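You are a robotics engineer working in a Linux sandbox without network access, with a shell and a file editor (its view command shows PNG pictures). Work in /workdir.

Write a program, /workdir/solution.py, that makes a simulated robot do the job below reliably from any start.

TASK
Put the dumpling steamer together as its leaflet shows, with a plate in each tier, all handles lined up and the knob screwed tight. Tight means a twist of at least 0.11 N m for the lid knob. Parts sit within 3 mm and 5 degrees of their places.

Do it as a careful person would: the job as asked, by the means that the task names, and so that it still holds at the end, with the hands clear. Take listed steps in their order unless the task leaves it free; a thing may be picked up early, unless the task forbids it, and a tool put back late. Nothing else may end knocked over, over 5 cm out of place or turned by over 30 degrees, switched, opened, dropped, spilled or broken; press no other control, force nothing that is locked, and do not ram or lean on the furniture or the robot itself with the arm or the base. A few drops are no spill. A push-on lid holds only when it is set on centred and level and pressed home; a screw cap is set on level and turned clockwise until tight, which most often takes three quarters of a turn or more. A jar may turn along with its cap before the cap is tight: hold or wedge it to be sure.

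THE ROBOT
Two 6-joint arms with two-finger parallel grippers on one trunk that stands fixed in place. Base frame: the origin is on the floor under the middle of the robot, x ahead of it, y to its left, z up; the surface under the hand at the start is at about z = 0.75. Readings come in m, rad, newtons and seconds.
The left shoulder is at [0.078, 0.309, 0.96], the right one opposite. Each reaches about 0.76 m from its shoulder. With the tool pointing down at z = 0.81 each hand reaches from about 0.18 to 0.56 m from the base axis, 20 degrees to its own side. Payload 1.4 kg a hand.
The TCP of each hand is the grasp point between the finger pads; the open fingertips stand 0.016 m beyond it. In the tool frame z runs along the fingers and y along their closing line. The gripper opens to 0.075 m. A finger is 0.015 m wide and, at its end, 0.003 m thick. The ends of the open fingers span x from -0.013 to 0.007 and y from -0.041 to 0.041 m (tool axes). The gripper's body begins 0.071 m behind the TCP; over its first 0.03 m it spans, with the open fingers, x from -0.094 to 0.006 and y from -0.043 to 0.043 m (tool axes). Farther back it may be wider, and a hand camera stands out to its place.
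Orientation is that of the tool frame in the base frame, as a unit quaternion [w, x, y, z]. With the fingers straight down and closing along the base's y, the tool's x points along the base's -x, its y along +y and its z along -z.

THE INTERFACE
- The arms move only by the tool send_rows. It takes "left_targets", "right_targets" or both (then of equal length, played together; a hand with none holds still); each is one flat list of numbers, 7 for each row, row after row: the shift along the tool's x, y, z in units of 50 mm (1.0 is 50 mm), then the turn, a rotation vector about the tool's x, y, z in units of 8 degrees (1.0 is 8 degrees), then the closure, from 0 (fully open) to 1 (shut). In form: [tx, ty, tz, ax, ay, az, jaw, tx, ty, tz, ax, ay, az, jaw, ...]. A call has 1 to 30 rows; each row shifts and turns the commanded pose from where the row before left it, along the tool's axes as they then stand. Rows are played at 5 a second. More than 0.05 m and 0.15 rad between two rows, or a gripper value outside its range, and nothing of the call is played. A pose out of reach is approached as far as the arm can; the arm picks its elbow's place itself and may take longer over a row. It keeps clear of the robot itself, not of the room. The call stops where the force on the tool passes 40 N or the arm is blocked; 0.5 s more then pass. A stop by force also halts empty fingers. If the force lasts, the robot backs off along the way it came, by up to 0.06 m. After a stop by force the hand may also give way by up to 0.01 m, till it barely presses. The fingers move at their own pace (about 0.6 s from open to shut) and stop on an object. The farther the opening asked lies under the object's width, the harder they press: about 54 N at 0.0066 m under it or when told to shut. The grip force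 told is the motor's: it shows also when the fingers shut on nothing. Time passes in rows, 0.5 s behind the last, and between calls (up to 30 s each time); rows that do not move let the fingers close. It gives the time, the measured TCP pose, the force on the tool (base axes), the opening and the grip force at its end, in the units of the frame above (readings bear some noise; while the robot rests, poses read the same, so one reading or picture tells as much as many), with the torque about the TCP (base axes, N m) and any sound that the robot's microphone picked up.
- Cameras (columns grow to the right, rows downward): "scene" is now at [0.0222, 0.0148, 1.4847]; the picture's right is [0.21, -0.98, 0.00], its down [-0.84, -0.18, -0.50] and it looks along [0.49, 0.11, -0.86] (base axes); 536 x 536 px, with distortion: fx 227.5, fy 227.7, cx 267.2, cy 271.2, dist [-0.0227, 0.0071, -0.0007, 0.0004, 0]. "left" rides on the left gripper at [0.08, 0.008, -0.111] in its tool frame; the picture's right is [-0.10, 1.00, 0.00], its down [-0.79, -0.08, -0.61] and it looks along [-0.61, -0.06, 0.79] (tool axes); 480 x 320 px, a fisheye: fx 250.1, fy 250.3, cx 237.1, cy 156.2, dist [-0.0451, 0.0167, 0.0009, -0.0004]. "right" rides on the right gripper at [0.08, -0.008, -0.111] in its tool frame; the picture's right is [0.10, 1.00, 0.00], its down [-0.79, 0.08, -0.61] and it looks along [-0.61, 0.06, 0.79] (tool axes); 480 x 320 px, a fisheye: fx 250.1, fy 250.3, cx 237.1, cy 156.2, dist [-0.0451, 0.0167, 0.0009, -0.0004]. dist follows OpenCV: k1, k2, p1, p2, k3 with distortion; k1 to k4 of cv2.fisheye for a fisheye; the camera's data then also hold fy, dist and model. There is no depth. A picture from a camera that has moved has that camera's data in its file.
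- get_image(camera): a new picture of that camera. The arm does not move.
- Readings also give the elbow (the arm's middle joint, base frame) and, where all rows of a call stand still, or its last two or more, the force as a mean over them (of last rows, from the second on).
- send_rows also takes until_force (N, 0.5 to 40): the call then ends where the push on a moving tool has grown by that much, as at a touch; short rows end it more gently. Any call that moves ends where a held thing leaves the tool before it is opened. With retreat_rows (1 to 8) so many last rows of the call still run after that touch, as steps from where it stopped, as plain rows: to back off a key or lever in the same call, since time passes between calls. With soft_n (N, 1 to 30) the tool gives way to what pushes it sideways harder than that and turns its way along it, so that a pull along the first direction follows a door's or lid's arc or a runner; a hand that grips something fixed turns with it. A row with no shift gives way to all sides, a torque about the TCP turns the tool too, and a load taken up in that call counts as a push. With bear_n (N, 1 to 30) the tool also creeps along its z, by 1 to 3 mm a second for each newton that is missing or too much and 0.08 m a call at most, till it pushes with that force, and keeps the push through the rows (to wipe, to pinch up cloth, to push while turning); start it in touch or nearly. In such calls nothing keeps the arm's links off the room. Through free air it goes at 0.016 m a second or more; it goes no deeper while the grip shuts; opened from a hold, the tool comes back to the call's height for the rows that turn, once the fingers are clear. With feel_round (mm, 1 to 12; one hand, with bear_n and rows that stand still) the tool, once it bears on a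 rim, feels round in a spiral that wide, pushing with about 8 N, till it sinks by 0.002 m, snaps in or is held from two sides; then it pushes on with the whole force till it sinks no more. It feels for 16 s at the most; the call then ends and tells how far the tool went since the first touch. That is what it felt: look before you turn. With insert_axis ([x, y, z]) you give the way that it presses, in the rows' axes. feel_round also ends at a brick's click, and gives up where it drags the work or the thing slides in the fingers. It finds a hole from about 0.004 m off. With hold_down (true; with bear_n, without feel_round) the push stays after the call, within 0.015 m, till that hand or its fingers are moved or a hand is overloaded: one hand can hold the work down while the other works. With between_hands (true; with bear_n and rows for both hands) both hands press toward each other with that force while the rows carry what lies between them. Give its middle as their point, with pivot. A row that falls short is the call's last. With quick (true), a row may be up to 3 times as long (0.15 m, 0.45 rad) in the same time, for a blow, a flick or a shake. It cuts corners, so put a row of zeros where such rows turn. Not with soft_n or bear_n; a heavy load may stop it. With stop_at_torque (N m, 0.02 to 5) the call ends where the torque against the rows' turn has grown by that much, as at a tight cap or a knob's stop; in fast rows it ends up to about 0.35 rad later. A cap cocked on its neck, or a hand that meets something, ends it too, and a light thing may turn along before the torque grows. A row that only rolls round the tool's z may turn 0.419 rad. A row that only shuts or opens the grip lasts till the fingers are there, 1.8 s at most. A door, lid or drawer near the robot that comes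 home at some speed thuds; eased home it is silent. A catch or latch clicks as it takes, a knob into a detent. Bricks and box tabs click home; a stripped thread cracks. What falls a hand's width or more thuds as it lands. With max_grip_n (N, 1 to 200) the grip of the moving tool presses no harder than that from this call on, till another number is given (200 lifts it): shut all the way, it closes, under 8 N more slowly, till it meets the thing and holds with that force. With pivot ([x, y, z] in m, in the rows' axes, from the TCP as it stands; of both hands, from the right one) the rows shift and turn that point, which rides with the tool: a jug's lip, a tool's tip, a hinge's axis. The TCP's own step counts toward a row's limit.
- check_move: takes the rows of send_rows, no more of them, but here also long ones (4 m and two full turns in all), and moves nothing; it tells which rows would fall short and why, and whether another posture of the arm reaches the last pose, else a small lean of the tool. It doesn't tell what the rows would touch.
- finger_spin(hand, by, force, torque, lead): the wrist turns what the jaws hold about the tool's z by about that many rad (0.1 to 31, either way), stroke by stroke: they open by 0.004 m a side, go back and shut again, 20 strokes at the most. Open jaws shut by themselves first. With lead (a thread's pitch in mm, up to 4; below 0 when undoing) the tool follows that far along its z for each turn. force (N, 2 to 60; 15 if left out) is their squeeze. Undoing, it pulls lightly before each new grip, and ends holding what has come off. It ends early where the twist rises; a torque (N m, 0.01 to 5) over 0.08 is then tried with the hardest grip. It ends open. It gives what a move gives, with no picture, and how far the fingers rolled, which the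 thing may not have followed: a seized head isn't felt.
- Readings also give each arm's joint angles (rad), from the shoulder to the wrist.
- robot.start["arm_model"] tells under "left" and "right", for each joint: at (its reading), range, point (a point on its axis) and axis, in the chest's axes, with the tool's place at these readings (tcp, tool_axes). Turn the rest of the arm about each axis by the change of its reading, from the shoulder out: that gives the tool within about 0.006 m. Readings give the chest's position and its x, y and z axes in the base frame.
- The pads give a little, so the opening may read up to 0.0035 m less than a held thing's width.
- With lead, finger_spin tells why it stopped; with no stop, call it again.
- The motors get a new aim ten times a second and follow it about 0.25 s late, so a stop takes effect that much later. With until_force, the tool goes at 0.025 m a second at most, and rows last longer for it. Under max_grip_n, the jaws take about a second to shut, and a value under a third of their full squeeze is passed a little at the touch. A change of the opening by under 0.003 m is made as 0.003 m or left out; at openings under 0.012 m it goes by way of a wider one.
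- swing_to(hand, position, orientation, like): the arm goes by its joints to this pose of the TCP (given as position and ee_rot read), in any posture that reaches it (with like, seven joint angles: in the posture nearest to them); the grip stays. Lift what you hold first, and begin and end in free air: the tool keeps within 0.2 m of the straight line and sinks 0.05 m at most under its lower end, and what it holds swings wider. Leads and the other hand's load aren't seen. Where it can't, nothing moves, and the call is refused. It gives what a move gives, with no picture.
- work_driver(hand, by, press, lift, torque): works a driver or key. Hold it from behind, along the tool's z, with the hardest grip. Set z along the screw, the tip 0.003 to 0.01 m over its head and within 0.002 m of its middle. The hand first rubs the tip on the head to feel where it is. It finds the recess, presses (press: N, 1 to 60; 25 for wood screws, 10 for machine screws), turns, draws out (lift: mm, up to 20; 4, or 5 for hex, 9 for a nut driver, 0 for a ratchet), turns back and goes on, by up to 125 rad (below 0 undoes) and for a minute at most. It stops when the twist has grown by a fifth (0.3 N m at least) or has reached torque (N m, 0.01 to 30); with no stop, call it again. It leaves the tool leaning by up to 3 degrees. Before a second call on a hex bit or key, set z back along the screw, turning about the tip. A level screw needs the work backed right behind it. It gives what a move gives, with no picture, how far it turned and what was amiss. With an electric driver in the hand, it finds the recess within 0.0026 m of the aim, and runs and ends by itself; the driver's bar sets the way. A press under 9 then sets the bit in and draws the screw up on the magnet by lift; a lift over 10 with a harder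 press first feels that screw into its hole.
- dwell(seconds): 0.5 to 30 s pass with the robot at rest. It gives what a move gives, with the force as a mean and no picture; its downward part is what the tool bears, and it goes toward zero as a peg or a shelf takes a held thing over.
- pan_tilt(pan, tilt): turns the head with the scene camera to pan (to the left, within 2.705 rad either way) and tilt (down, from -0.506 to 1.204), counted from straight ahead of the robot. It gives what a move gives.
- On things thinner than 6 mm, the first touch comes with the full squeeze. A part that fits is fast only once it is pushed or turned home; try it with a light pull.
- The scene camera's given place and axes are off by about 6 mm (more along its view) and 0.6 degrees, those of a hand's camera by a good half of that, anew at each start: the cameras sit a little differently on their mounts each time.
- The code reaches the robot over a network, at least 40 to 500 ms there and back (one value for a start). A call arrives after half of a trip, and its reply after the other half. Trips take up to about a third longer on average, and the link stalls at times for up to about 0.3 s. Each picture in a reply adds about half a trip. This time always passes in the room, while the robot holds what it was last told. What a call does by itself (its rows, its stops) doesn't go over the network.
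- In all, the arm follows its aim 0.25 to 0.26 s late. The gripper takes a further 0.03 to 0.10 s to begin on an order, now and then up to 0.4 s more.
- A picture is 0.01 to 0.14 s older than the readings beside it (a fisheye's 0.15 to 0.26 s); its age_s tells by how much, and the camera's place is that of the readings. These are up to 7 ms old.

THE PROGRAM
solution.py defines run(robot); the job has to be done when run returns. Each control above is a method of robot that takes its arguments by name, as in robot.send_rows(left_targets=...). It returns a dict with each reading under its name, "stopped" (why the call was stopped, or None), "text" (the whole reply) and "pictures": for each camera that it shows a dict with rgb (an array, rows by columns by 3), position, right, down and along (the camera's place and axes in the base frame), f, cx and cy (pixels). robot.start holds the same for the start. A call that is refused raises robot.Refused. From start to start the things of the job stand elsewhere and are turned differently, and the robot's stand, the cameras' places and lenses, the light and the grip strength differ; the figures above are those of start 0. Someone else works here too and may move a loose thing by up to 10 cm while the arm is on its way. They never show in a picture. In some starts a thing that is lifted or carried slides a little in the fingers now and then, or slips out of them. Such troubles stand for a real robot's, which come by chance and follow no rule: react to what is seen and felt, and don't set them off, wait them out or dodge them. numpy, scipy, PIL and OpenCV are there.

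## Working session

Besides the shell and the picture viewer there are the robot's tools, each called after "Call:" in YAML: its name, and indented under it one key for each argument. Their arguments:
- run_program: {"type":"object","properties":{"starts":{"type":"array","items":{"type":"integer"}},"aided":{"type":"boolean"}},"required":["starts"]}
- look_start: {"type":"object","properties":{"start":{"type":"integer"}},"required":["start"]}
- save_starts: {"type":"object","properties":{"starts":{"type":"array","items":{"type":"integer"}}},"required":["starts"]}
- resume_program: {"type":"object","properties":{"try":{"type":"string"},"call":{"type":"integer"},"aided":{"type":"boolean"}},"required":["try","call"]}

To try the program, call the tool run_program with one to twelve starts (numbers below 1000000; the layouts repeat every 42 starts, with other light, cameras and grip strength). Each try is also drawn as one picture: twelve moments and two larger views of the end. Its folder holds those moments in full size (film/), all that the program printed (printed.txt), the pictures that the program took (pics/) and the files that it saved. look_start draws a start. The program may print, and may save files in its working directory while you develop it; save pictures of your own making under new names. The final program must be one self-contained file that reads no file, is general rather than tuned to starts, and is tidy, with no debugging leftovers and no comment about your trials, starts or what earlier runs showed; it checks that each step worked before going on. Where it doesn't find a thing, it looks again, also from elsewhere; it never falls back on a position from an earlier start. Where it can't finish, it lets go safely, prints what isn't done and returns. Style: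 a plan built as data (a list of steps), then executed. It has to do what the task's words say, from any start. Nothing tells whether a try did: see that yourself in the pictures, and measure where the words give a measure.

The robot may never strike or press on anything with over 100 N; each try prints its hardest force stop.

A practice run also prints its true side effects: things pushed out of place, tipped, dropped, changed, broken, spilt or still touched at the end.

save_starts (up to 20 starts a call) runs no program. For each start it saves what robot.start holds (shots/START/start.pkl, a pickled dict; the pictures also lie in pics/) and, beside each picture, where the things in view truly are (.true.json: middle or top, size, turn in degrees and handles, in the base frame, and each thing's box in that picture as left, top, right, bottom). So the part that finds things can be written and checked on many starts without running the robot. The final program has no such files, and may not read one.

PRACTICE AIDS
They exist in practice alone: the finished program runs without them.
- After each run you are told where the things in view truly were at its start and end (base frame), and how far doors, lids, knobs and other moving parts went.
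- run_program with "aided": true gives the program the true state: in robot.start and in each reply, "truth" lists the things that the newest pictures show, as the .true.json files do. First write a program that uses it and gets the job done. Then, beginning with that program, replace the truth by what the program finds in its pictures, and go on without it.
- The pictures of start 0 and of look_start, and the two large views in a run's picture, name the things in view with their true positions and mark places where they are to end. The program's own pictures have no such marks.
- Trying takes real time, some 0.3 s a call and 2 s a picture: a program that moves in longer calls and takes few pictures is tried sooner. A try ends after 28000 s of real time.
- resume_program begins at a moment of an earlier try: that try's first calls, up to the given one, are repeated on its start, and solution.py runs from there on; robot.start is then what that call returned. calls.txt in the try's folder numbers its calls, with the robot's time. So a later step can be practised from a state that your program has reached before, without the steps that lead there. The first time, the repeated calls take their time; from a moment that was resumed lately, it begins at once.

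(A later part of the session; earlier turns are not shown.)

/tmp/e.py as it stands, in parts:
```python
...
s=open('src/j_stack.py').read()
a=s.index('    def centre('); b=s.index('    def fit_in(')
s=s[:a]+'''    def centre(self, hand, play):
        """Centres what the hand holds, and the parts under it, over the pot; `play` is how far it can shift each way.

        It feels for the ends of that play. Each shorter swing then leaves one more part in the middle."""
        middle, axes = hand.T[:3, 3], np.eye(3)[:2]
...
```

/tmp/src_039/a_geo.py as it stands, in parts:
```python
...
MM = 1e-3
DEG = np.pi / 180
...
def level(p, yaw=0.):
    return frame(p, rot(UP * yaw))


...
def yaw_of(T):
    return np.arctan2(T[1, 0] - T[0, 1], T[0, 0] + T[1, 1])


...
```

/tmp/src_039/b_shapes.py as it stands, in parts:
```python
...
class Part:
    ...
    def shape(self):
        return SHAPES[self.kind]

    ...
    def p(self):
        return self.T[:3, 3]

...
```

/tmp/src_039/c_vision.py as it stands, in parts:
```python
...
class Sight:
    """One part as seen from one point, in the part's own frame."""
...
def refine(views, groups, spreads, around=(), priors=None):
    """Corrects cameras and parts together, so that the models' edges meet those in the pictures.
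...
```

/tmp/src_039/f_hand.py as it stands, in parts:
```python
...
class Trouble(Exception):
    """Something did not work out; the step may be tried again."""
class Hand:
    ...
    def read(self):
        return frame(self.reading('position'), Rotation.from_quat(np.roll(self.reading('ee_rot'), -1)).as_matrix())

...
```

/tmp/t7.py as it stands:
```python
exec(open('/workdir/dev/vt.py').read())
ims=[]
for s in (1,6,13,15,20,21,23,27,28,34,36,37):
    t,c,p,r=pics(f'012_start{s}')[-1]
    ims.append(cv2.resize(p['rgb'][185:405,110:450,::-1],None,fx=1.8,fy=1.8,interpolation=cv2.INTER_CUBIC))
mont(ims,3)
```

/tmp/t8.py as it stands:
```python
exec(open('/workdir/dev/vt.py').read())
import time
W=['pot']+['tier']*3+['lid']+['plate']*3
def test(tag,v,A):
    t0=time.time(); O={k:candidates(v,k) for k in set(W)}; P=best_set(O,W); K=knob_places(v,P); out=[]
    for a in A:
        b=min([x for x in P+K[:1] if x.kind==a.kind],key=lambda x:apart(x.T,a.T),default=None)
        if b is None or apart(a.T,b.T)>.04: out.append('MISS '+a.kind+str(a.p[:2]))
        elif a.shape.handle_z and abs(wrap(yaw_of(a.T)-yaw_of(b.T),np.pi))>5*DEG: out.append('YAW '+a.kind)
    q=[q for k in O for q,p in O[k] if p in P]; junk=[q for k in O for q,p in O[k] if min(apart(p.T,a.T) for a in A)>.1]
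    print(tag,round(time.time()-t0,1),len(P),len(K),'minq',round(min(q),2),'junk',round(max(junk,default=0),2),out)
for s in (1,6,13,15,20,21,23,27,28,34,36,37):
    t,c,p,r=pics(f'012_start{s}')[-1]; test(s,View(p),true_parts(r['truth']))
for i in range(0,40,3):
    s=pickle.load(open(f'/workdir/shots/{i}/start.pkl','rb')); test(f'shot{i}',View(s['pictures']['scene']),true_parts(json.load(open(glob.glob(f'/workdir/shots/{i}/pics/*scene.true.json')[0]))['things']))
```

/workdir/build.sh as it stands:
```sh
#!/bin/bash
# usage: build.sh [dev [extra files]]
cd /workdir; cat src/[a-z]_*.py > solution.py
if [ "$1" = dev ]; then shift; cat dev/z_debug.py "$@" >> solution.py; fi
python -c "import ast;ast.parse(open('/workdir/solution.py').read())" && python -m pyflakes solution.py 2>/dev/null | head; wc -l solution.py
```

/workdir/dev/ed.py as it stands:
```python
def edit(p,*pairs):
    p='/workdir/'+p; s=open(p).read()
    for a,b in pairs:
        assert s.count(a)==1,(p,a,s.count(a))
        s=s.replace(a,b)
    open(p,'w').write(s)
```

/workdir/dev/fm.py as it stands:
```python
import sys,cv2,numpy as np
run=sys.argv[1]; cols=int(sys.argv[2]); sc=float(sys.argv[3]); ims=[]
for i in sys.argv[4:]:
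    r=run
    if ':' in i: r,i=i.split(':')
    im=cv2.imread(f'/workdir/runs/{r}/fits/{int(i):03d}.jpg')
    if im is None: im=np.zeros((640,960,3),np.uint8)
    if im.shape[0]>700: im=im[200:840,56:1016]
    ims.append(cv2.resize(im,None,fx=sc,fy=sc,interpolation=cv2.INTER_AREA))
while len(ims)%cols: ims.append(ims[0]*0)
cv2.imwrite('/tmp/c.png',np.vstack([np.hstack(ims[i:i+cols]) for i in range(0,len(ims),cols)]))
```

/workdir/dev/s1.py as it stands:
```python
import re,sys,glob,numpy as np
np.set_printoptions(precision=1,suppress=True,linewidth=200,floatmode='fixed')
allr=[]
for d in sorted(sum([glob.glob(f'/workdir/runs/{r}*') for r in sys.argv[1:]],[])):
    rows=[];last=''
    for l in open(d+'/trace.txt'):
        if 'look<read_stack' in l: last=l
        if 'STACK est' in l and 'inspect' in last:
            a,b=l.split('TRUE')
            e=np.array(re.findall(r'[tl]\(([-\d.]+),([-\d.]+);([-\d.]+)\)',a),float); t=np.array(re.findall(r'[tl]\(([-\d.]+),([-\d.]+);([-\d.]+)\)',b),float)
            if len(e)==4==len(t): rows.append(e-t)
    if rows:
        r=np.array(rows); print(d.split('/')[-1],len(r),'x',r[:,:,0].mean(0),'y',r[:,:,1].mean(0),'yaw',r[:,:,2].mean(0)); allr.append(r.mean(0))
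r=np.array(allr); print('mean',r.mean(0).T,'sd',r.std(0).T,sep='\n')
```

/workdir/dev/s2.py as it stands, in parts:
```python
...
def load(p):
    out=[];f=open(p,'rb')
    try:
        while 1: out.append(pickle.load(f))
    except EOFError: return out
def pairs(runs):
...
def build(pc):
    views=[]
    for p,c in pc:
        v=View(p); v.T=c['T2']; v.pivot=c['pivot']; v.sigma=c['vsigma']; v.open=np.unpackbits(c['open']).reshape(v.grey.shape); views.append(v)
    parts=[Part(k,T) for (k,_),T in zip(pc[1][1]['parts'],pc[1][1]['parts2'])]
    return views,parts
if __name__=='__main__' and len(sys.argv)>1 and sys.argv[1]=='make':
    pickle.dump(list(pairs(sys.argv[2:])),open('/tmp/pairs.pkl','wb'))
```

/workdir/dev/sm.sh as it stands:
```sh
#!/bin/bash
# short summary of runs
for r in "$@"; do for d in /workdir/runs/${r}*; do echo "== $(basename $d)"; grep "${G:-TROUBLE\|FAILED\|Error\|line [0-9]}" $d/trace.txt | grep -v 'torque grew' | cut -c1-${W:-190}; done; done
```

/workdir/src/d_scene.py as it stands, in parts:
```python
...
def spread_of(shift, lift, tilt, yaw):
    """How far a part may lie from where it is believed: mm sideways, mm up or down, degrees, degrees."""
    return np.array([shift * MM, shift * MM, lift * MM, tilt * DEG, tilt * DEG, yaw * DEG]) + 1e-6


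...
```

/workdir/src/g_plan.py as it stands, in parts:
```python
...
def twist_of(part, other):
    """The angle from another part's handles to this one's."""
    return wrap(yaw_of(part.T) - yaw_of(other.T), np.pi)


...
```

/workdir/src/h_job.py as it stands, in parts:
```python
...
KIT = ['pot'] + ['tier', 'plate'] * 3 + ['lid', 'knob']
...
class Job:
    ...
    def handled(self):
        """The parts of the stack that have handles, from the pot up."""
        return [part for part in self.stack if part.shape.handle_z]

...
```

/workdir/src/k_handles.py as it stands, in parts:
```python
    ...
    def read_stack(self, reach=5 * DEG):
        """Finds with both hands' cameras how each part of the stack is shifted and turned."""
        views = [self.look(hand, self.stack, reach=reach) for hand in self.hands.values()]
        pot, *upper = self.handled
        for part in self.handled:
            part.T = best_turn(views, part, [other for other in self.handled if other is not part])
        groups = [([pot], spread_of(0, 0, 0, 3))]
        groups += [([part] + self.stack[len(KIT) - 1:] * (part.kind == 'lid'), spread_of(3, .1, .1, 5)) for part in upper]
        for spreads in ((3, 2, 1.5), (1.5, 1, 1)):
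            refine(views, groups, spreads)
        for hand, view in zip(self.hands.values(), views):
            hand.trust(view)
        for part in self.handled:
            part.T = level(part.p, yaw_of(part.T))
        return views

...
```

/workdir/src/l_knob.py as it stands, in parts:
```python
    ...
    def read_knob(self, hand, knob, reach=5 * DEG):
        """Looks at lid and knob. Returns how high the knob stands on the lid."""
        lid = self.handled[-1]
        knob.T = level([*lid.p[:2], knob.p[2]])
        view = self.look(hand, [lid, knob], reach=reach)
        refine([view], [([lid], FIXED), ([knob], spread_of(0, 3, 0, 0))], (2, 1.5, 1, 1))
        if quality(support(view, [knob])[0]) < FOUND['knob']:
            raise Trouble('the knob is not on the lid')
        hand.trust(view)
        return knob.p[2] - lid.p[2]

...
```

Call:
run_program:
  starts: [11,0,4,5,8,10,12,13]
  aided: true

```text
start 11: the program ran to its end; ended at 1325 s after 718 calls; force stops 0; side effects: none; picture: runs/042_start11/film.png
truly, at the start (base frame, m): steamer pot middle [0.461, 0.166, 0.785], turned -90.0 degrees; steamer tier middle [0.365, 0.39, 0.784], turned -62.0 degrees; perforated plate middle [0.343, -0.051, 0.77], turned -95.0 degrees; steamer tier middle [0.609, 0.426, 0.784], turned 6.0 degrees; perforated plate middle [0.595, -0.048, 0.77], turned -161.0 degrees; steamer tier middle [0.365, 0.58, 0.784], turned -62.0 degrees; perforated plate middle [0.361, -0.212, 0.77], turned -94.0 degrees; steamer lid middle [0.626, 0.618, 0.778], turned 90.0 degrees; lid knob middle [0.468, -0.203, 0.77], turned 161.0 degrees; plate board middle [0.448, -0.136, 0.754], turned -94.0 degrees; tier board middle [0.45, 0.485, 0.754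], turned -90.0 degrees
truly, at the end (base frame, m): steamer pot middle [0.464, 0.17, 0.785], turned -90.0 degrees; steamer tier middle [0.466, 0.17, 0.878], turned -91.0 degrees; steamer tier middle [0.464, 0.17, 0.92], turned -91.0 degrees; steamer tier middle [0.465, 0.169, 0.836], turned -91.0 degrees; steamer lid middle [0.464, 0.17, 0.958], turned 89.0 degrees; lid knob middle [0.464, 0.17, 0.98], turned 161.0 degrees; plate board middle [0.448, -0.136, 0.754], turned -94.0 degrees; tier board middle [0.45, 0.485, 0.754], turned -90.0 degrees
time 1325.0 calls 718 pics 192 cpu 278

start 0: the program ran to its end; ended at 1356 s after 736 calls; force stops 0; side effects: none; picture: runs/042_start0/film.png
truly, at the start (base frame, m): steamer pot middle [0.407, 0.154, 0.785], turned -91.0 degrees; steamer tier middle [0.346, 0.393, 0.784], turned -59.0 degrees; perforated plate middle [0.316, -0.077, 0.77], turned 172.0 degrees; steamer tier middle [0.516, 0.403, 0.784], turned -59.0 degrees; perforated plate middle [0.575, -0.093, 0.768], turned 76.0 degrees; steamer tier middle [0.334, 0.582, 0.784], turned -59.0 degrees; perforated plate middle [0.296, -0.248, 0.77], turned -2.0 degrees; steamer lid middle [0.504, 0.593, 0.78], turned -59.0 degrees; lid knob middle [0.486, -0.266, 0.77], turned 155.0 degrees; plate board middle [0.389, -0.143, 0.754], turned -94.0 degrees; tier board middle [0.425, 0.493, 0.754], turned -87.0 degrees
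truly, at the end (base frame, m): steamer pot middle [0.409, 0.152, 0.785], turned -92.0 degrees; steamer tier middle [0.409, 0.152, 0.878], turned -92.0 degrees; steamer tier middle [0.41, 0.152, 0.92], turned -92.0 degrees; steamer tier middle [0.409, 0.151, 0.836], turned -92.0 degrees; steamer lid middle [0.408, 0.153, 0.958], turned -92.0 degrees; lid knob middle [0.408, 0.153, 0.98], turned 153.0 degrees; plate board middle [0.389, -0.143, 0.754], turned -94.0 degrees; tier board middle [0.425, 0.493, 0.754], turned -87.0 degrees
time 1355.5 calls 736 pics 189 cpu 242

start 4: the program ran to its end; ended at 1433 s after 733 calls; force stops 0; side effects: none; picture: runs/042_start4/film.png
truly, at the start (base frame, m): steamer pot middle [0.425, 0.118, 0.785], turned -90.0 degrees; steamer tier middle [0.315, 0.34, 0.784], turned -62.0 degrees; perforated plate middle [0.269, -0.006, 0.77], turned -90.0 degrees; steamer tier middle [0.485, 0.34, 0.784], turned -62.0 degrees; perforated plate middle [0.519, -0.107, 0.77], turned -69.0 degrees; steamer tier middle [0.315, 0.53, 0.784], turned -62.0 degrees; perforated plate middle [0.28, -0.32, 0.77], turned -169.0 degrees; steamer lid middle [0.485, 0.53, 0.78], turned -62.0 degrees; lid knob middle [0.528, -0.28, 0.77], turned 35.0 degrees; plate board middle [0.4, -0.175, 0.754], turned -90.0 degrees; tier board middle [0.4, 0.435, 0.754], turned -90.0 degrees
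truly, at the end (base frame, m): steamer pot middle [0.425, 0.12, 0.785], turned -90.0 degrees; steamer tier middle [0.426, 0.12, 0.878], turned -90.0 degrees; steamer tier middle [0.426, 0.12, 0.92], turned -90.0 degrees; steamer tier middle [0.426, 0.12, 0.836], turned -90.0 degrees; steamer lid middle [0.424, 0.122, 0.958], turned -89.0 degrees; lid knob middle [0.424, 0.122, 0.98], turned 27.0 degrees; plate board middle [0.4, -0.175, 0.754], turned -90.0 degrees; tier board middle [0.4, 0.435, 0.754], turned -90.0 degrees
time 1433.2 calls 733 pics 193 cpu 259

start 5: the program ran to its end; ended at 1517 s after 726 calls; force stops 0; side effects: none; picture: runs/042_start5/film.png
truly, at the start (base frame, m): steamer pot middle [0.476, 0.114, 0.785], turned -96.0 degrees; steamer tier middle [0.4, 0.349, 0.784], turned -57.0 degrees; perforated plate middle [0.374, -0.113, 0.77], turned -88.0 degrees; steamer tier middle [0.57, 0.365, 0.784], turned -57.0 degrees; perforated plate middle [0.573, -0.091, 0.77], turned -114.0 degrees; steamer tier middle [0.383, 0.538, 0.784], turned -57.0 degrees; perforated plate middle [0.358, -0.363, 0.77], turned 27.0 degrees; steamer lid middle [0.552, 0.554, 0.78], turned -57.0 degrees; lid knob middle [0.567, -0.234, 0.77], turned -169.0 degrees; plate board middle [0.459, -0.192, 0.754], turned -88.0 degrees; tier board middle [0.476, 0.451, 0.754], turned -85.0 degrees
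truly, at the end (base frame, m): steamer pot middle [0.476, 0.115, 0.785], turned -96.0 degrees; steamer tier middle [0.478, 0.114, 0.878], turned -96.0 degrees; steamer tier middle [0.477, 0.114, 0.836], turned -96.0 degrees; steamer tier middle [0.477, 0.114, 0.92], turned -96.0 degrees; steamer lid middle [0.475, 0.113, 0.958], turned -95.0 degrees; lid knob middle [0.475, 0.113, 0.98], turned -178.0 degrees; plate board middle [0.459, -0.192, 0.754], turned -88.0 degrees; tier board middle [0.476, 0.451, 0.754], turned -85.0 degrees
time 1517.3 calls 726 pics 186 cpu 265

start 8: the program ran to its end; ended at 1456 s after 660 calls; force stops 0; side effects: none; picture: runs/042_start8/film.png
truly, at the start (base frame, m): steamer pot middle [0.4, 0.115, 0.785], turned -90.0 degrees; steamer tier middle [0.315, 0.34, 0.784], turned -62.0 degrees; perforated plate middle [0.32, -0.126, 0.77], turned -125.0 degrees; steamer tier middle [0.485, 0.34, 0.784], turned -62.0 degrees; perforated plate middle [0.501, -0.093, 0.77], turned -93.0 degrees; steamer tier middle [0.315, 0.53, 0.784], turned -62.0 degrees; perforated plate middle [0.311, -0.338, 0.769], turned 155.0 degrees; steamer lid middle [0.485, 0.53, 0.78], turned -62.0 degrees; lid knob middle [0.567, -0.255, 0.77], turned 134.0 degrees; tier board middle [0.4, 0.435, 0.754], turned -90.0 degrees; plate board middle [0.415, -0.171, 0.754], turned -93.0 degrees
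truly, at the end (base frame, m): steamer pot middle [0.4, 0.116, 0.785], turned -90.0 degrees; steamer tier middle [0.4, 0.115, 0.92], turned -90.0 degrees; steamer tier middle [0.401, 0.116, 0.878], turned -90.0 degrees; steamer tier middle [0.401, 0.115, 0.836], turned -89.0 degrees; steamer lid middle [0.4, 0.115, 0.958], turned -90.0 degrees; lid knob middle [0.4, 0.115, 0.98], turned 130.0 degrees; plate board middle [0.415, -0.171, 0.754], turned -93.0 degrees; tier board middle [0.4, 0.435, 0.754], turned -90.0 degrees
screw the knob tight: the knob is not on the lid
time 1455.8 calls 660 pics 165 cpu 226

start 10: the program ran to its end; ended at 1198 s after 632 calls; force stops 0; side effects: none; picture: runs/042_start10/film.png
truly, at the start (base frame, m): steamer pot middle [0.425, 0.118, 0.785], turned -90.0 degrees; steamer tier middle [0.344, 0.342, 0.784], turned -62.0 degrees; perforated plate middle [0.253, -0.097, 0.77], turned 114.0 degrees; steamer tier middle [0.514, 0.343, 0.784], turned -62.0 degrees; perforated plate middle [0.498, -0.059, 0.77], turned 179.0 degrees; steamer tier middle [0.343, 0.532, 0.784], turned -62.0 degrees; perforated plate middle [0.318, -0.294, 0.77], turned -35.0 degrees; steamer lid middle [0.513, 0.533, 0.78], turned -62.0 degrees; lid knob middle [0.445, -0.254, 0.77], turned 77.0 degrees; plate board middle [0.383, -0.169, 0.754], turned -92.0 degrees; tier board middle [0.428, 0.437, 0.754], turned -90.0 degrees
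truly, at the end (base frame, m): steamer pot middle [0.426, 0.118, 0.785], turned -90.0 degrees; steamer tier middle [0.426, 0.118, 0.92], turned -89.0 degrees; steamer tier middle [0.427, 0.118, 0.878], turned -90.0 degrees; steamer tier middle [0.427, 0.118, 0.836], turned -90.0 degrees; steamer lid middle [0.426, 0.118, 0.958], turned -89.0 degrees; lid knob middle [0.426, 0.118, 0.98], turned 76.0 degrees; plate board middle [0.383, -0.169, 0.754], turned -92.0 degrees; tier board middle [0.428, 0.437, 0.754], turned -90.0 degrees
time 1197.8 calls 632 pics 147 cpu 197

start 12: the program ran to its end; ended at 1347 s after 648 calls; force stops 0; side effects: none; picture: runs/042_start12/film.png
truly, at the start (base frame, m): steamer pot middle [0.364, 0.104, 0.785], turned -87.0 degrees; steamer tier middle [0.265, 0.34, 0.784], turned -62.0 degrees; perforated plate middle [0.294, -0.123, 0.77], turned -88.0 degrees; steamer tier middle [0.435, 0.34, 0.784], turned -62.0 degrees; perforated plate middle [0.473, -0.088, 0.77], turned -91.0 degrees; steamer tier middle [0.278, 0.591, 0.784], turned -86.0 degrees; perforated plate middle [0.26, -0.303, 0.77], turned 86.0 degrees; steamer lid middle [0.473, 0.595, 0.779], turned -98.0 degrees; lid knob middle [0.397, -0.259, 0.77], turned 10.0 degrees; plate board middle [0.379, -0.202, 0.754], turned -88.0 degrees; tier board middle [0.35, 0.435, 0.754], turned -90.0 degrees
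truly, at the end (base frame, m): steamer pot middle [0.365, 0.104, 0.785], turned -87.0 degrees; steamer tier middle [0.364, 0.103, 0.878], turned -88.0 degrees; steamer tier middle [0.364, 0.103, 0.92], turned -87.0 degrees; steamer tier middle [0.365, 0.103, 0.836], turned -87.0 degrees; steamer lid middle [0.362, 0.102, 0.958], turned -86.0 degrees; lid knob middle [0.362, 0.102, 0.98], turned 10.0 degrees; plate board middle [0.379, -0.202, 0.754], turned -88.0 degrees; tier board middle [0.35, 0.435, 0.754], turned -90.0 degrees
lid: the left hand stopped in row 4 (left hand): the held thing left the tool; the commanded pose is now the measured one
time 1347.3 calls 648 pics 144 cpu 187

start 13: the program ran to its end; ended at 1527 s after 773 calls; force stops 0; side effects: none; picture: runs/042_start13/film.png
truly, at the start (base frame, m): steamer pot middle [0.366, 0.102, 0.785], turned -92.0 degrees; steamer tier middle [0.265, 0.34, 0.784], turned -62.0 degrees; perforated plate middle [0.274, -0.137, 0.77], turned -85.0 degrees; steamer tier middle [0.435, 0.34, 0.784], turned -62.0 degrees; perforated plate middle [0.451, -0.115, 0.77], turned -85.0 degrees; steamer tier middle [0.265, 0.53, 0.784], turned -62.0 degrees; perforated plate middle [0.453, -0.317, 0.77], turned 53.0 degrees; steamer lid middle [0.435, 0.53, 0.78], turned -62.0 degrees; lid knob middle [0.534, 0.08, 0.762], turned 44.0 degrees; tier board middle [0.35, 0.435, 0.754], turned -90.0 degrees; plate board middle [0.376, -0.203, 0.754], turned -85.0 degrees
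truly, at the end (base frame, m): steamer pot middle [0.367, 0.102, 0.785], turned -92.0 degrees; steamer tier middle [0.367, 0.101, 0.836], turned -91.0 degrees; steamer tier middle [0.367, 0.102, 0.878], turned -92.0 degrees; steamer tier middle [0.365, 0.103, 0.92], turned -92.0 degrees; steamer lid middle [0.365, 0.104, 0.958], turned -91.0 degrees; lid knob middle [0.365, 0.104, 0.98], turned 60.0 degrees; plate board middle [0.376, -0.203, 0.754], turned -85.0 degrees; tier board middle [0.35, 0.435, 0.754], turned -90.0 degrees
plate in the first tier: the right hand stopped in row 1 (right hand): the held thing left the tool; the commanded pose is now the measured one
plate in the third tier: the left hand stopped in row 5 (left hand): the held thing left the tool; the commanded pose is now the measured one
time 1526.7 calls 773 pics 210 cpu 306
```

```bash
cd /workdir && python dev/s1.py 040 041 042 && dev/sm.sh 042 && grep -B14 -A12 'knob is not on the lid' runs/042_start8/trace.txt | cut -c1-200; python dev/s2.py make 040 041 042
```

```text
040_start22 8 x [0.1 0.8 0.9 1.4] y [-0.3  0.1 -0.3 -0.0] yaw [-0.1 -0.3 -0.1 -0.3]
041_start1 7 x [0.4 0.7 1.5 1.1] y [ 0.0 -0.5 -0.2 -0.3] yaw [ 0.0 -0.4 -1.0 -0.4]
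041_start2 7 x [-0.3 -0.4  0.7  0.3] y [0.3 0.2 0.4 0.8] yaw [ 0.3  0.3 -0.5 -0.1]
041_start3 7 x [0.2 0.9 1.9 1.8] y [0.9 0.9 1.1 1.1] yaw [ 0.5  0.4 -0.0  0.2]
041_start31 10 x [-0.0  0.1  1.0  1.2] y [0.3 0.2 0.0 0.2] yaw [-0.1 -0.1 -0.6 -0.5]
041_start37 7 x [0.1 0.6 1.5 1.3] y [ 0.2 -0.2 -0.1  0.0] yaw [ 0.4  0.2 -0.4 -0.0]
042_start0 7 x [0.4 0.6 1.0 1.0] y [-0.0 -0.2 -0.4 -0.1] yaw [ 0.3 -0.1 -0.2  0.2]
042_start10 5 x [-0.0  0.0  1.1  0.9] y [ 0.4 -0.2  0.1 -0.1] yaw [-0.3  0.1 -0.6 -0.3]
042_start11 9 x [0.7 0.7 1.7 1.6] y [0.6 0.1 0.2 0.5] yaw [0.3 0.5 0.2 0.5]
042_start12 5 x [0.4 1.0 1.5 1.2] y [0.3 0.5 0.4 0.8] yaw [ 0.1 -0.5 -0.7 -0.4]
042_start13 9 x [0.7 1.0 1.7 1.4] y [0.6 0.3 0.2 1.1] yaw [-0.1 -0.2 -0.5 -0.1]
042_start4 7 x [-0.1  0.3  0.3  0.7] y [-0.0 -0.6 -0.6 -0.2] yaw [-0.1 -0.0 -0.1 -0.4]
042_start5 8 x [0.3 0.1 0.9 0.7] y [0.5 0.5 0.8 1.6] yaw [ 0.2  0.4 -0.2  0.2]
042_start8 7 x [0.5 0.3 1.3 1.0] y [-0.0  0.0  0.3  0.5] yaw [-0.8 -0.4 -1.0 -0.8]
mean
[[ 0.2  0.5  1.2  1.1]
 [ 0.3  0.1  0.1  0.4]
 [ 0.0 -0.0 -0.4 -0.2]]
sd
[[0.3 0.4 0.4 0.4]
 [0.3 0.4 0.4 0.6]
 [0.3 0.3 0.3 0.3]]
== 042_start0
== 042_start10
== 042_start11
== 042_start12
 762.4 c411 TROUBLE the left hand stopped in row 4 (left hand): the held thing left the tool; the commanded pose is now the measured one play<move<travel
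== 042_start13
 134.6 c63 TROUBLE the right hand stopped in row 1 (right hand): the held thing left the tool; the commanded pose is now the measured one play<move<travel
 576.3 c318 TROUBLE the left hand stopped in row 5 (left hand): the held thing left the tool; the commanded pose is now the measured one play<move<pick
== 042_start4
== 042_start5
== 042_start8
 942.8 c456 TROUBLE the knob is not on the lid read_knob<approach_knob<screw_knob
 932.9 c450 left jaws 54 -> 54.0 0.1
 936.5 c451 left travel<approach_knob n1 to [ 404  131 1044] off [ 0.2  0.9 -0.1] 0.4 F [-4.5  0.9 -2.7] Tz 0.03 
 936.5 c452   pic99 look<read_knob<approach_knob q 0.76 (47+45) moved 3.6 0.6 knob err [ 0.8  0.1 -1.4] yaw 0.0 tilt 0.0/0 [0.4s]
 936.5 c452     bias [-0.9 -0.7  1.4] [-1.6  0.3 -0.4]
 936.5 c452     bias [-1.0 -1.3  1.5] [-1.4  0.3 -0.4]
 936.5 c452 KNOB 35.0 screwed 0 TRUE knob z 36 rel yaw 219 lid [0.403, 0.113, 0.958] yaw -90.0 tilt 0
 939.1 c453 left reach<approach_knob n1 to [ 404  125 1025] off [ 0.5 -0.1 -0.1] 0.4 F [ 4.0 -0.7  1.5] Tz 0.03 
 939.1 c454   pic100 look<read_knob<approach_knob q 0.68 (49+36) moved 1.8 0.1 knob err [ 0.8  0.1 -0.9] yaw 0.0 tilt 0.0/0 [0.4s]
 939.1 c454     bias [-0.2  0.4  1.1] [-1.4  0.3 -0.4]
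 939.1 c454     bias [-0.2 -0.0  1.1] [-1.3  0.3 -0.4]
 939.1 c454 KNOB 35.3 screwed 0 TRUE knob z 36 rel yaw 219 lid [0.403, 0.113, 0.958] yaw -90.0 tilt 0
 942.8 c455 left approach_knob<screw_knob n1 to [ 404  119 1000] off [ 0.1  0.2 -0.6] 0.3 F [ 6.9 -0.9  3.3] Tz -0.01 
 942.8 c456   pic101 look<read_knob<approach_knob q 0.54 (50+24) moved 0.3 0.7 knob err [ 0.8  0.1 -0.7] yaw 0.0 tilt 0.0/0 [0.4s]
 942.8 c456     bias [ 0.1 -0.5  1.1] [-0.6  0.6 -0.4]
 942.8 c456 TROUBLE the knob is not on the lid read_knob<approach_knob<screw_knob
 945.0 c457 left jaws 54 -> 54.0 0.0
 947.2 c458 left recover<attempt n1 to [ 404  139 1033] off [-0.9  0.3 -0.8] 0.3 F [-3.0 -0.5 -1.4] Tz 0.03 
 948.5 c459 right jaws 56 -> 55.6 0.0
 950.5 c460 right recover<attempt n1 to [399 -18 948] off [-0.7 -0.8 -3.1] 0.6 F [ 0.3  1.2 -0.5] Tz -0.05 
 952.0 c461 left jaws 75 -> 75.0 0.0
 956.3 c462 left travel<stand_by n3 to [ 223  182 1030] off [ 1.4 -0.7  0.1] 0.6 F [ 0.9 -0.4  1.2] Tz -0.01 
 957.6 c463 right jaws 75 -> 74.8 0.0
 960.2 c464 right travel<stand_by n1 to [ 332  -63 1032] off [ 0.9 -0.2  1.5] 0.7 F [ 1.1 -0.6 -0.7] Tz 0.03 
 960.2 c465   pic102 look<read_stack<inspect q 0.63 (360+132) moved 1.5 0.2 knob err [0.8 0.1 0.1] yaw 0.0 tilt 0.0/0 [1.8s]
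 960.2 c465     bias [-1.5  4.4  4.1] [-1.4  2.0 -2.1]
 960.2 c466   pic103 look<read_stack<inspect q 0.53 (294+136) moved 2.5 0.3 knob err [0.8 0.1 0.1] yaw 0.0 tilt 0.0/0 [1.9s]
 960.2 c466     bias [ 0.2 -1.1 -3.8] [-3.2  0.8 -2.3]
```

```bash
cd /workdir && python dev/fm.py 042_start8 2 0.6 100 101; cat > /tmp/t6.py <<'E'
import sys; sys.argv=sys.argv[:1]
exec(open('/workdir/dev/s2.py').read())
P=pickle.load(open('/tmp/pairs.pkl','rb'))
B=[(n,*build(pc),tr) for n,pc,tr in P[::3]]
_edges=Sight.edges
def trial(tag,wf=None,sig=3,spreads=((3,2,1.5),(1.5,1,1)),shape=None):
    def edges(s,m):
        r=_edges(s,m)
        if wf: r[:,6]*=[wf(s.part.kind,int(g)) for g in r[:,8]]
        return r
    Sight.edges=edges; E={}
    for name,views,parts,tr in B:
        keep=[b.T for b in views+parts]
        H=[p for p in parts if p.shape.handle_z]; pot=H[0]
        groups=[([pot],spread_of(0,0,0,3))]+[([p]+parts[8:]*(p.kind=='lid'),spread_of(sig,.1,.1,5)) for p in H[1:]]
        for sp in spreads: refine(views,groups,sp)
        E.setdefault(name,[]).append(np.array([[*(p.p-pot.p)[:2]/MM,twist_of(p,pot)/DEG] for p in H[1:]])-tr[1:])
        for b,T in zip(views+parts,keep): b.T=T
    r=np.array([np.mean(e,0) for e in E.values()]); a=np.vstack(list(E.values()))
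    print(tag,'x',r[:,:,0].mean(0),'y',r[:,:,1].mean(0),'yaw',r[:,:,2].mean(0),'rms',np.sqrt((a[:,:,:2]**2).sum(-1).mean(0)),flush=True)
E
cat /tmp/t6.py > /tmp/t7.py; cat >> /tmp/t7.py <<'E'
trial('base')
trial('no ring0',lambda k,g:0 if k in('pot','tier') and g==0 else 1)
trial('no ring0 walls x3',lambda k,g:3 if k=='pot' and g>=5 or k=='tier' and g>=8 else 0 if k in('pot','tier') and g==0 else 1)
trial('no ring0 no pot bottom',lambda k,g:0 if k in('pot','tier') and g==0 or k=='pot' and g==2 else 1)
E
python /tmp/t7.py
```

```text
base x [0.19 0.45 1.17 1.07] y [0.29 0.18 0.30 0.58] yaw [-0.34  0.04 -0.45 -0.06] rms [0.76 0.89 1.45 1.67]
no ring0 x [ 0.06 -0.22 -0.27 -0.58] y [0.55 0.68 0.73 1.05] yaw [-0.39  0.09 -0.10  0.33] rms [0.87 1.21 1.43 1.93]
no ring0 walls x3 x [-0.05 -0.16 -0.22 -0.62] y [0.42 0.59 0.67 1.01] yaw [-0.36  0.04 -0.16  0.33] rms [0.80 1.13 1.36 1.90]
no ring0 no pot bottom x [-0.01 -0.28 -0.30 -0.60] y [0.55 0.68 0.73 1.04] yaw [-0.36  0.11 -0.08  0.36] rms [0.89 1.23 1.44 1.94]
```

View /tmp/c.png

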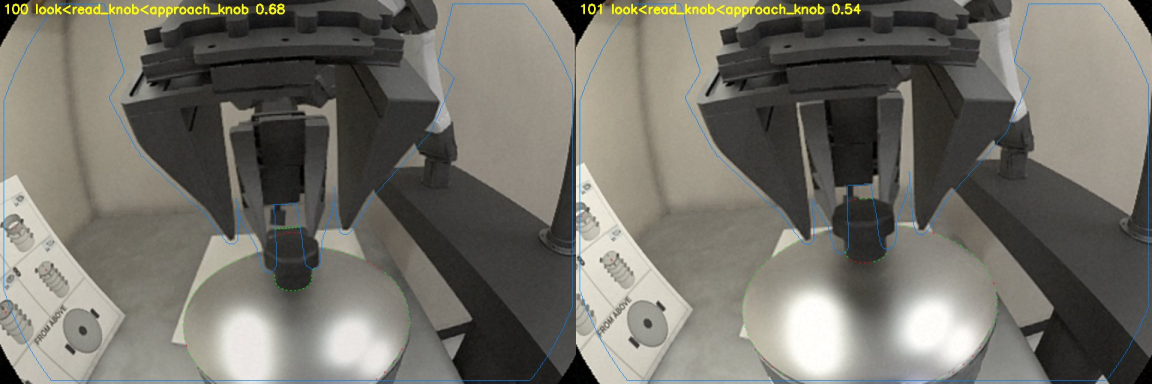

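```bash
cd /workdir && grep -n "def spread_of" -A4 src/a_geo.py; sed -e 's/spread_of(sig,.1,.1,5)/spread_of(*sig)/; s/sig=3,/sig=(3,.1,.1,5),/' /tmp/t6.py > /tmp/t8.py; cat >> /tmp/t8.py <<'E'
trial('z1',None,(3,1,.1,5))
trial('z3',None,(3,3,.1,5))
trial('z3 no ring0',lambda k,g:0 if k in('pot','tier') and g==0 else 1,(3,3,.1,5))
trial('z3 no tier ring0',lambda k,g:0 if k in('tier',) and g==0 else 1,(3,3,.1,5))
E
python /tmp/t8.py
```

```text
z1 x [0.31 0.64 0.91 0.80] y [0.33 0.24 0.22 0.48] yaw [-0.41 -0.08 -0.45 -0.09] rms [0.80 0.98 1.26 1.46]
z3 x [0.24 0.53 0.73 0.62] y [0.31 0.22 0.17 0.44] yaw [-0.40 -0.07 -0.44 -0.08] rms [0.77 0.92 1.16 1.36]
z3 no ring0 x [-0.10 -0.16 -0.22 -0.62] y [0.51 0.74 0.77 1.06] yaw [-0.31  0.07 -0.12  0.35] rms [0.85 1.18 1.39 1.86]
z3 no tier ring0 x [0.19 0.27 0.37 0.19] y [0.32 0.45 0.41 0.67] yaw [-0.38 -0.01 -0.23  0.13] rms [0.73 0.93 1.07 1.35]
```

```bash
cd /workdir && for s in 12 13 4; do sed -n '/STEP straighten/,$p' runs/042_start$s/trace.txt | grep -B2 'STACK' | grep -A2 inspect | grep STACK | cut -c1-220; echo; done
```

```text
(no output)
```

```bash
cd /workdir && for s in 12 13 4; do sed -n '/STEP straighten/,$p' runs/042_start$s/trace.txt | grep 'STACK\|inspect' | grep -A1 inspect | grep STACK | cut -c1-220; echo; done; sed -n '/STEP straighten/,$p' runs/042_start12/trace.txt | grep 'STACK\|align<line' | cut -c1-200
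```

```text
1238.0 c598     STACK est t(0.6,-0.8;0.1) t(0.2,-0.1;-1.2) t(2.1,-0.2;-0.3) l(3.0,0.4;-0.7) TRUE t(0,-1;0) t(-1,-1;-1) t(0,-1;1) l(2,-1;-1) k(2,-1;-85) pot [0.365, 0.104] -87.0
1288.7 c624     STACK est t(1.1,-0.4;0.2) t(0.6,-0.1;-1.1) t(2.6,0.5;0.2) l(4.0,0.8;-0.8) TRUE t(0,-1;0) t(-1,-1;-1) t(0,0;1) l(2,0;0) k(2,0;-84) pot [0.365, 0.104] -87.0
1324.8 c642     STACK est t(1.1,-0.8;0.1) t(0.2,-0.4;-1.2) t(0.6,-0.5;-0.2) l(-0.5,-1.2;0.7) TRUE t(0,-1;0) t(-1,-1;-1) t(-1,-1;0) l(-3,-2;1) k(-3,-2;-83) pot [0.365, 0.104] -87.0

1257.5 c636     STACK est t(1.0,0.0;0.8) t(2.1,1.4;-1.2) t(2.8,2.1;-0.7) l(3.9,2.4;-1.3) TRUE t(0,-1;1) t(1,1;-1) t(1,1;0) l(2,0;-1) k(2,0;-31) pot [0.367, 0.102] -92.0
1308.4 c663     STACK est t(0.8,-0.3;0.9) t(1.6,0.2;-0.2) t(2.0,0.7;0.4) l(3.6,0.5;-0.4) TRUE t(0,-1;1) t(0,0;0) t(0,1;1) l(2,0;0) k(2,0;-30) pot [0.367, 0.102] -92.0
1360.0 c690     STACK est t(1.0,-0.7;0.9) t(2.1,0.5;-0.2) t(1.8,1.3;0.7) l(3.7,1.2;-0.4) TRUE t(0,-1;1) t(0,0;0) t(-1,1;1) l(1,1;0) k(1,1;-30) pot [0.367, 0.102] -92.0
1405.9 c715     STACK est t(0.8,-0.3;0.9) t(1.2,0.0;0.1) t(0.9,1.1;0.5) l(2.4,0.7;-0.4) TRUE t(0,-1;1) t(0,0;0) t(-1,1;1) l(0,0;0) k(0,0;-30) pot [0.367, 0.102] -92.0
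1454.7 c741     STACK est t(0.4,-0.7;0.8) t(0.4,0.1;-0.0) t(-0.7,0.9;-0.5) l(-1.8,2.4;0.8) TRUE t(0,-1;1) t(0,0;0) t(-2,1;0) l(-3,2;1) k(-3,2;-28) pot [0.367, 0.102] -92.0
1504.9 c767     STACK est t(0.5,-0.3;0.9) t(1.0,0.3;-0.3) t(-1.4,1.0;-0.1) l(-1.1,1.9;0.7) TRUE t(0,-1;1) t(0,0;0) t(-2,1;0) l(-2,2;1) k(-2,2;-28) pot [0.367, 0.102] -92.0

1212.4 c618     STACK est t(1.9,0.1;-0.1) t(3.0,0.4;0.1) t(3.7,0.7;-0.6) l(5.7,0.6;-1.7) TRUE t(2,0;0) t(3,1;0) t(3,2;0) l(4,1;-1) k(4,1;-65) pot [0.425, 0.12] -90.0
1265.5 c649     STACK est t(1.6,0.5;-0.1) t(2.9,1.2;0.1) t(3.4,1.7;-0.4) l(5.2,1.7;-1.3) TRUE t(2,0;0) t(2,1;0) t(3,2;0) l(4,1;-1) k(4,1;-64) pot [0.425, 0.12] -90.0
1315.5 c675     STACK est t(1.3,0.0;-0.1) t(1.6,-0.3;-0.3) t(2.0,0.5;-0.9) l(3.9,0.2;-1.9) TRUE t(1,0;0) t(1,0;0) t(2,1;-1) l(3,0;-2) k(3,0;-65) pot [0.425, 0.12] -90.0
1363.5 c700     STACK est t(1.1,-0.4;0.1) t(1.3,-1.1;-0.1) t(1.5,-0.7;0.0) l(3.0,-1.8;-0.8) TRUE t(1,0;0) t(1,0;0) t(1,0;0) l(2,-1;0) k(2,-1;-64) pot [0.425, 0.12] -90.0
1413.3 c727     STACK est t(1.1,-0.2;0.1) t(1.4,-0.7;-0.0) t(1.3,-0.3;-0.0) l(0.2,1.3;0.0) TRUE t(1,0;0) t(1,0;0) t(1,0;0) l(-1,2;1) k(-1,2;-63) pot [0.425, 0.12] -90.0

1238.0 c598     STACK est t(0.6,-0.8;0.1) t(0.2,-0.1;-1.2) t(2.1,-0.2;-0.3) l(3.0,0.4;-0.7) TRUE t(0,-1;0) t(-1,-1;-1) t(0,-1;1) l(2,-1;-1) k(2,-1;-85) pot [0.365, 0.104] -87.0
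1260.6 c608 right align<line_up n1 to [367  11 935] off [ 0.5 -0.1 -2.9] 0.1 F [ 2.8  0.8 -0.6] Tz 0.01 
1260.6 c610     STACK est t(0.5,-0.5;-0.0) t(-0.3,0.2;-1.6) t(1.1,-0.9;-1.4) l(2.7,-1.3;-1.1) TRUE t(0,-1;0) t(-1,-1;-1) t(0,-1;0) l(2,-1;-1) k(2,-1;-85) pot [0.365, 0.104] -87.0
1266.0 c611 right align<line_up n1 to [367   9 936] off [ 0.8 -0.9 -2.9] 0.7 F [-1.0  0.1  0.1] Tz -0.08 
1266.0 c613     STACK est t(0.4,-0.8;-0.2) t(-0.4,0.1;-1.7) t(0.8,-1.1;-0.9) l(2.4,-1.7;-1.0) TRUE t(0,-1;0) t(-1,-1;-1) t(0,-1;0) l(2,-1;-1) k(2,-1;-85) pot [0.365, 0.104] -87.0
1272.2 c614 right align<line_up n1 to [367  10 936] off [ 1.6 -1.6 -2.3] 0.8 F [-2.5 -0.6  0.1] Tz -0.11 
1272.2 c616     STACK est t(0.5,-0.9;-0.3) t(-0.4,-0.2;-1.6) t(1.4,-0.4;0.4) l(3.0,-1.2;-0.5) TRUE t(0,-1;0) t(-1,-1;-1) t(0,0;1) l(2,0;0) k(2,0;-84) pot [0.365, 0.104] -87.0
1278.2 c617 right align<line_up n1 to [368  10 936] off [ 2.8 -1.8 -2.3] 0.9 F [-1.5  0.3  0.5] Tz -0.16 
1278.2 c619     STACK est t(0.7,-0.8;-0.2) t(-0.1,-0.1;-1.5) t(1.5,-0.2;0.3) l(3.2,-1.0;-0.3) TRUE t(0,-1;0) t(-1,-1;-1) t(0,0;1) l(2,0;0) k(2,0;-84) pot [0.365, 0.104] -87.0
1288.7 c624     STACK est t(1.1,-0.4;0.2) t(0.6,-0.1;-1.1) t(2.6,0.5;0.2) l(4.0,0.8;-0.8) TRUE t(0,-1;0) t(-1,-1;-1) t(0,0;1) l(2,0;0) k(2,0;-84) pot [0.365, 0.104] -87.0
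1314.0 c635 right align<line_up n1 to [366  12 937] off [ 0.3 -0.0 -0.4] 0.4 F [ 3.0  1.8 -0.6] Tz 0.02 
1314.0 c637     STACK est t(1.0,-0.8;0.2) t(-0.3,0.5;-1.3) t(-0.2,-0.2;-0.8) l(0.3,-1.1;0.6) TRUE t(0,-1;0) t(-1,-1;-1) t(-1,0;0) l(-2,-2;1) k(-2,-2;-83) pot [0.365, 0.104] -87.0
1324.8 c642     STACK est t(1.1,-0.8;0.1) t(0.2,-0.4;-1.2) t(0.6,-0.5;-0.2) l(-0.5,-1.2;0.7) TRUE t(0,-1;0) t(-1,-1;-1) t(-1,-1;0) l(-3,-2;1) k(-3,-2;-83) pot [0.365, 0.104] -87.0
```

```bash
cd /workdir && python - <<'E'
exec(open('dev/ed.py').read())
edit('src/k_handles.py',
("""        groups = [([pot], spread_of(0, 0, 0, 3))]
        groups += [([part] + self.stack[len(KIT) - 1:] * (part.kind == 'lid'), spread_of(3, .1, .1, 5)) for part in upper]
""","""        heights = [part.p[2] for part in self.stack]
        groups = [([pot], spread_of(0, 0, 0, 3))]
        groups += [([part] + self.stack[len(KIT) - 1:] * (part.kind == 'lid'), spread_of(3, 3, .1, 5)) for part in upper]
"""),
("""        for part in self.handled:
            part.T = level(part.p, yaw_of(part.T))
        return views
""","""        for part, z in zip(self.stack, heights):
            part.T = level([*part.p[:2], z], yaw_of(part.T))
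        return views
"""))
edit('src/l_knob.py',
('''        """Looks at lid and knob. Returns how high the knob stands on the lid."""
        lid = self.handled[-1]
        knob.T = level([*lid.p[:2], knob.p[2]])
''','''        """Looks at lid and knob. Returns how high the knob stands on the lid, or infinity if it is not made out."""
        lid = self.handled[-1]
        knob.T = believed = level([*lid.p[:2], knob.p[2]])
'''),
("""            raise Trouble('the knob is not on the lid')
""","""            knob.T = believed
            return np.inf
"""))
E
./build.sh dev; rm -rf /tmp/src_043; cp -r src /tmp/src_043
```

```text
2155 solution.py
```

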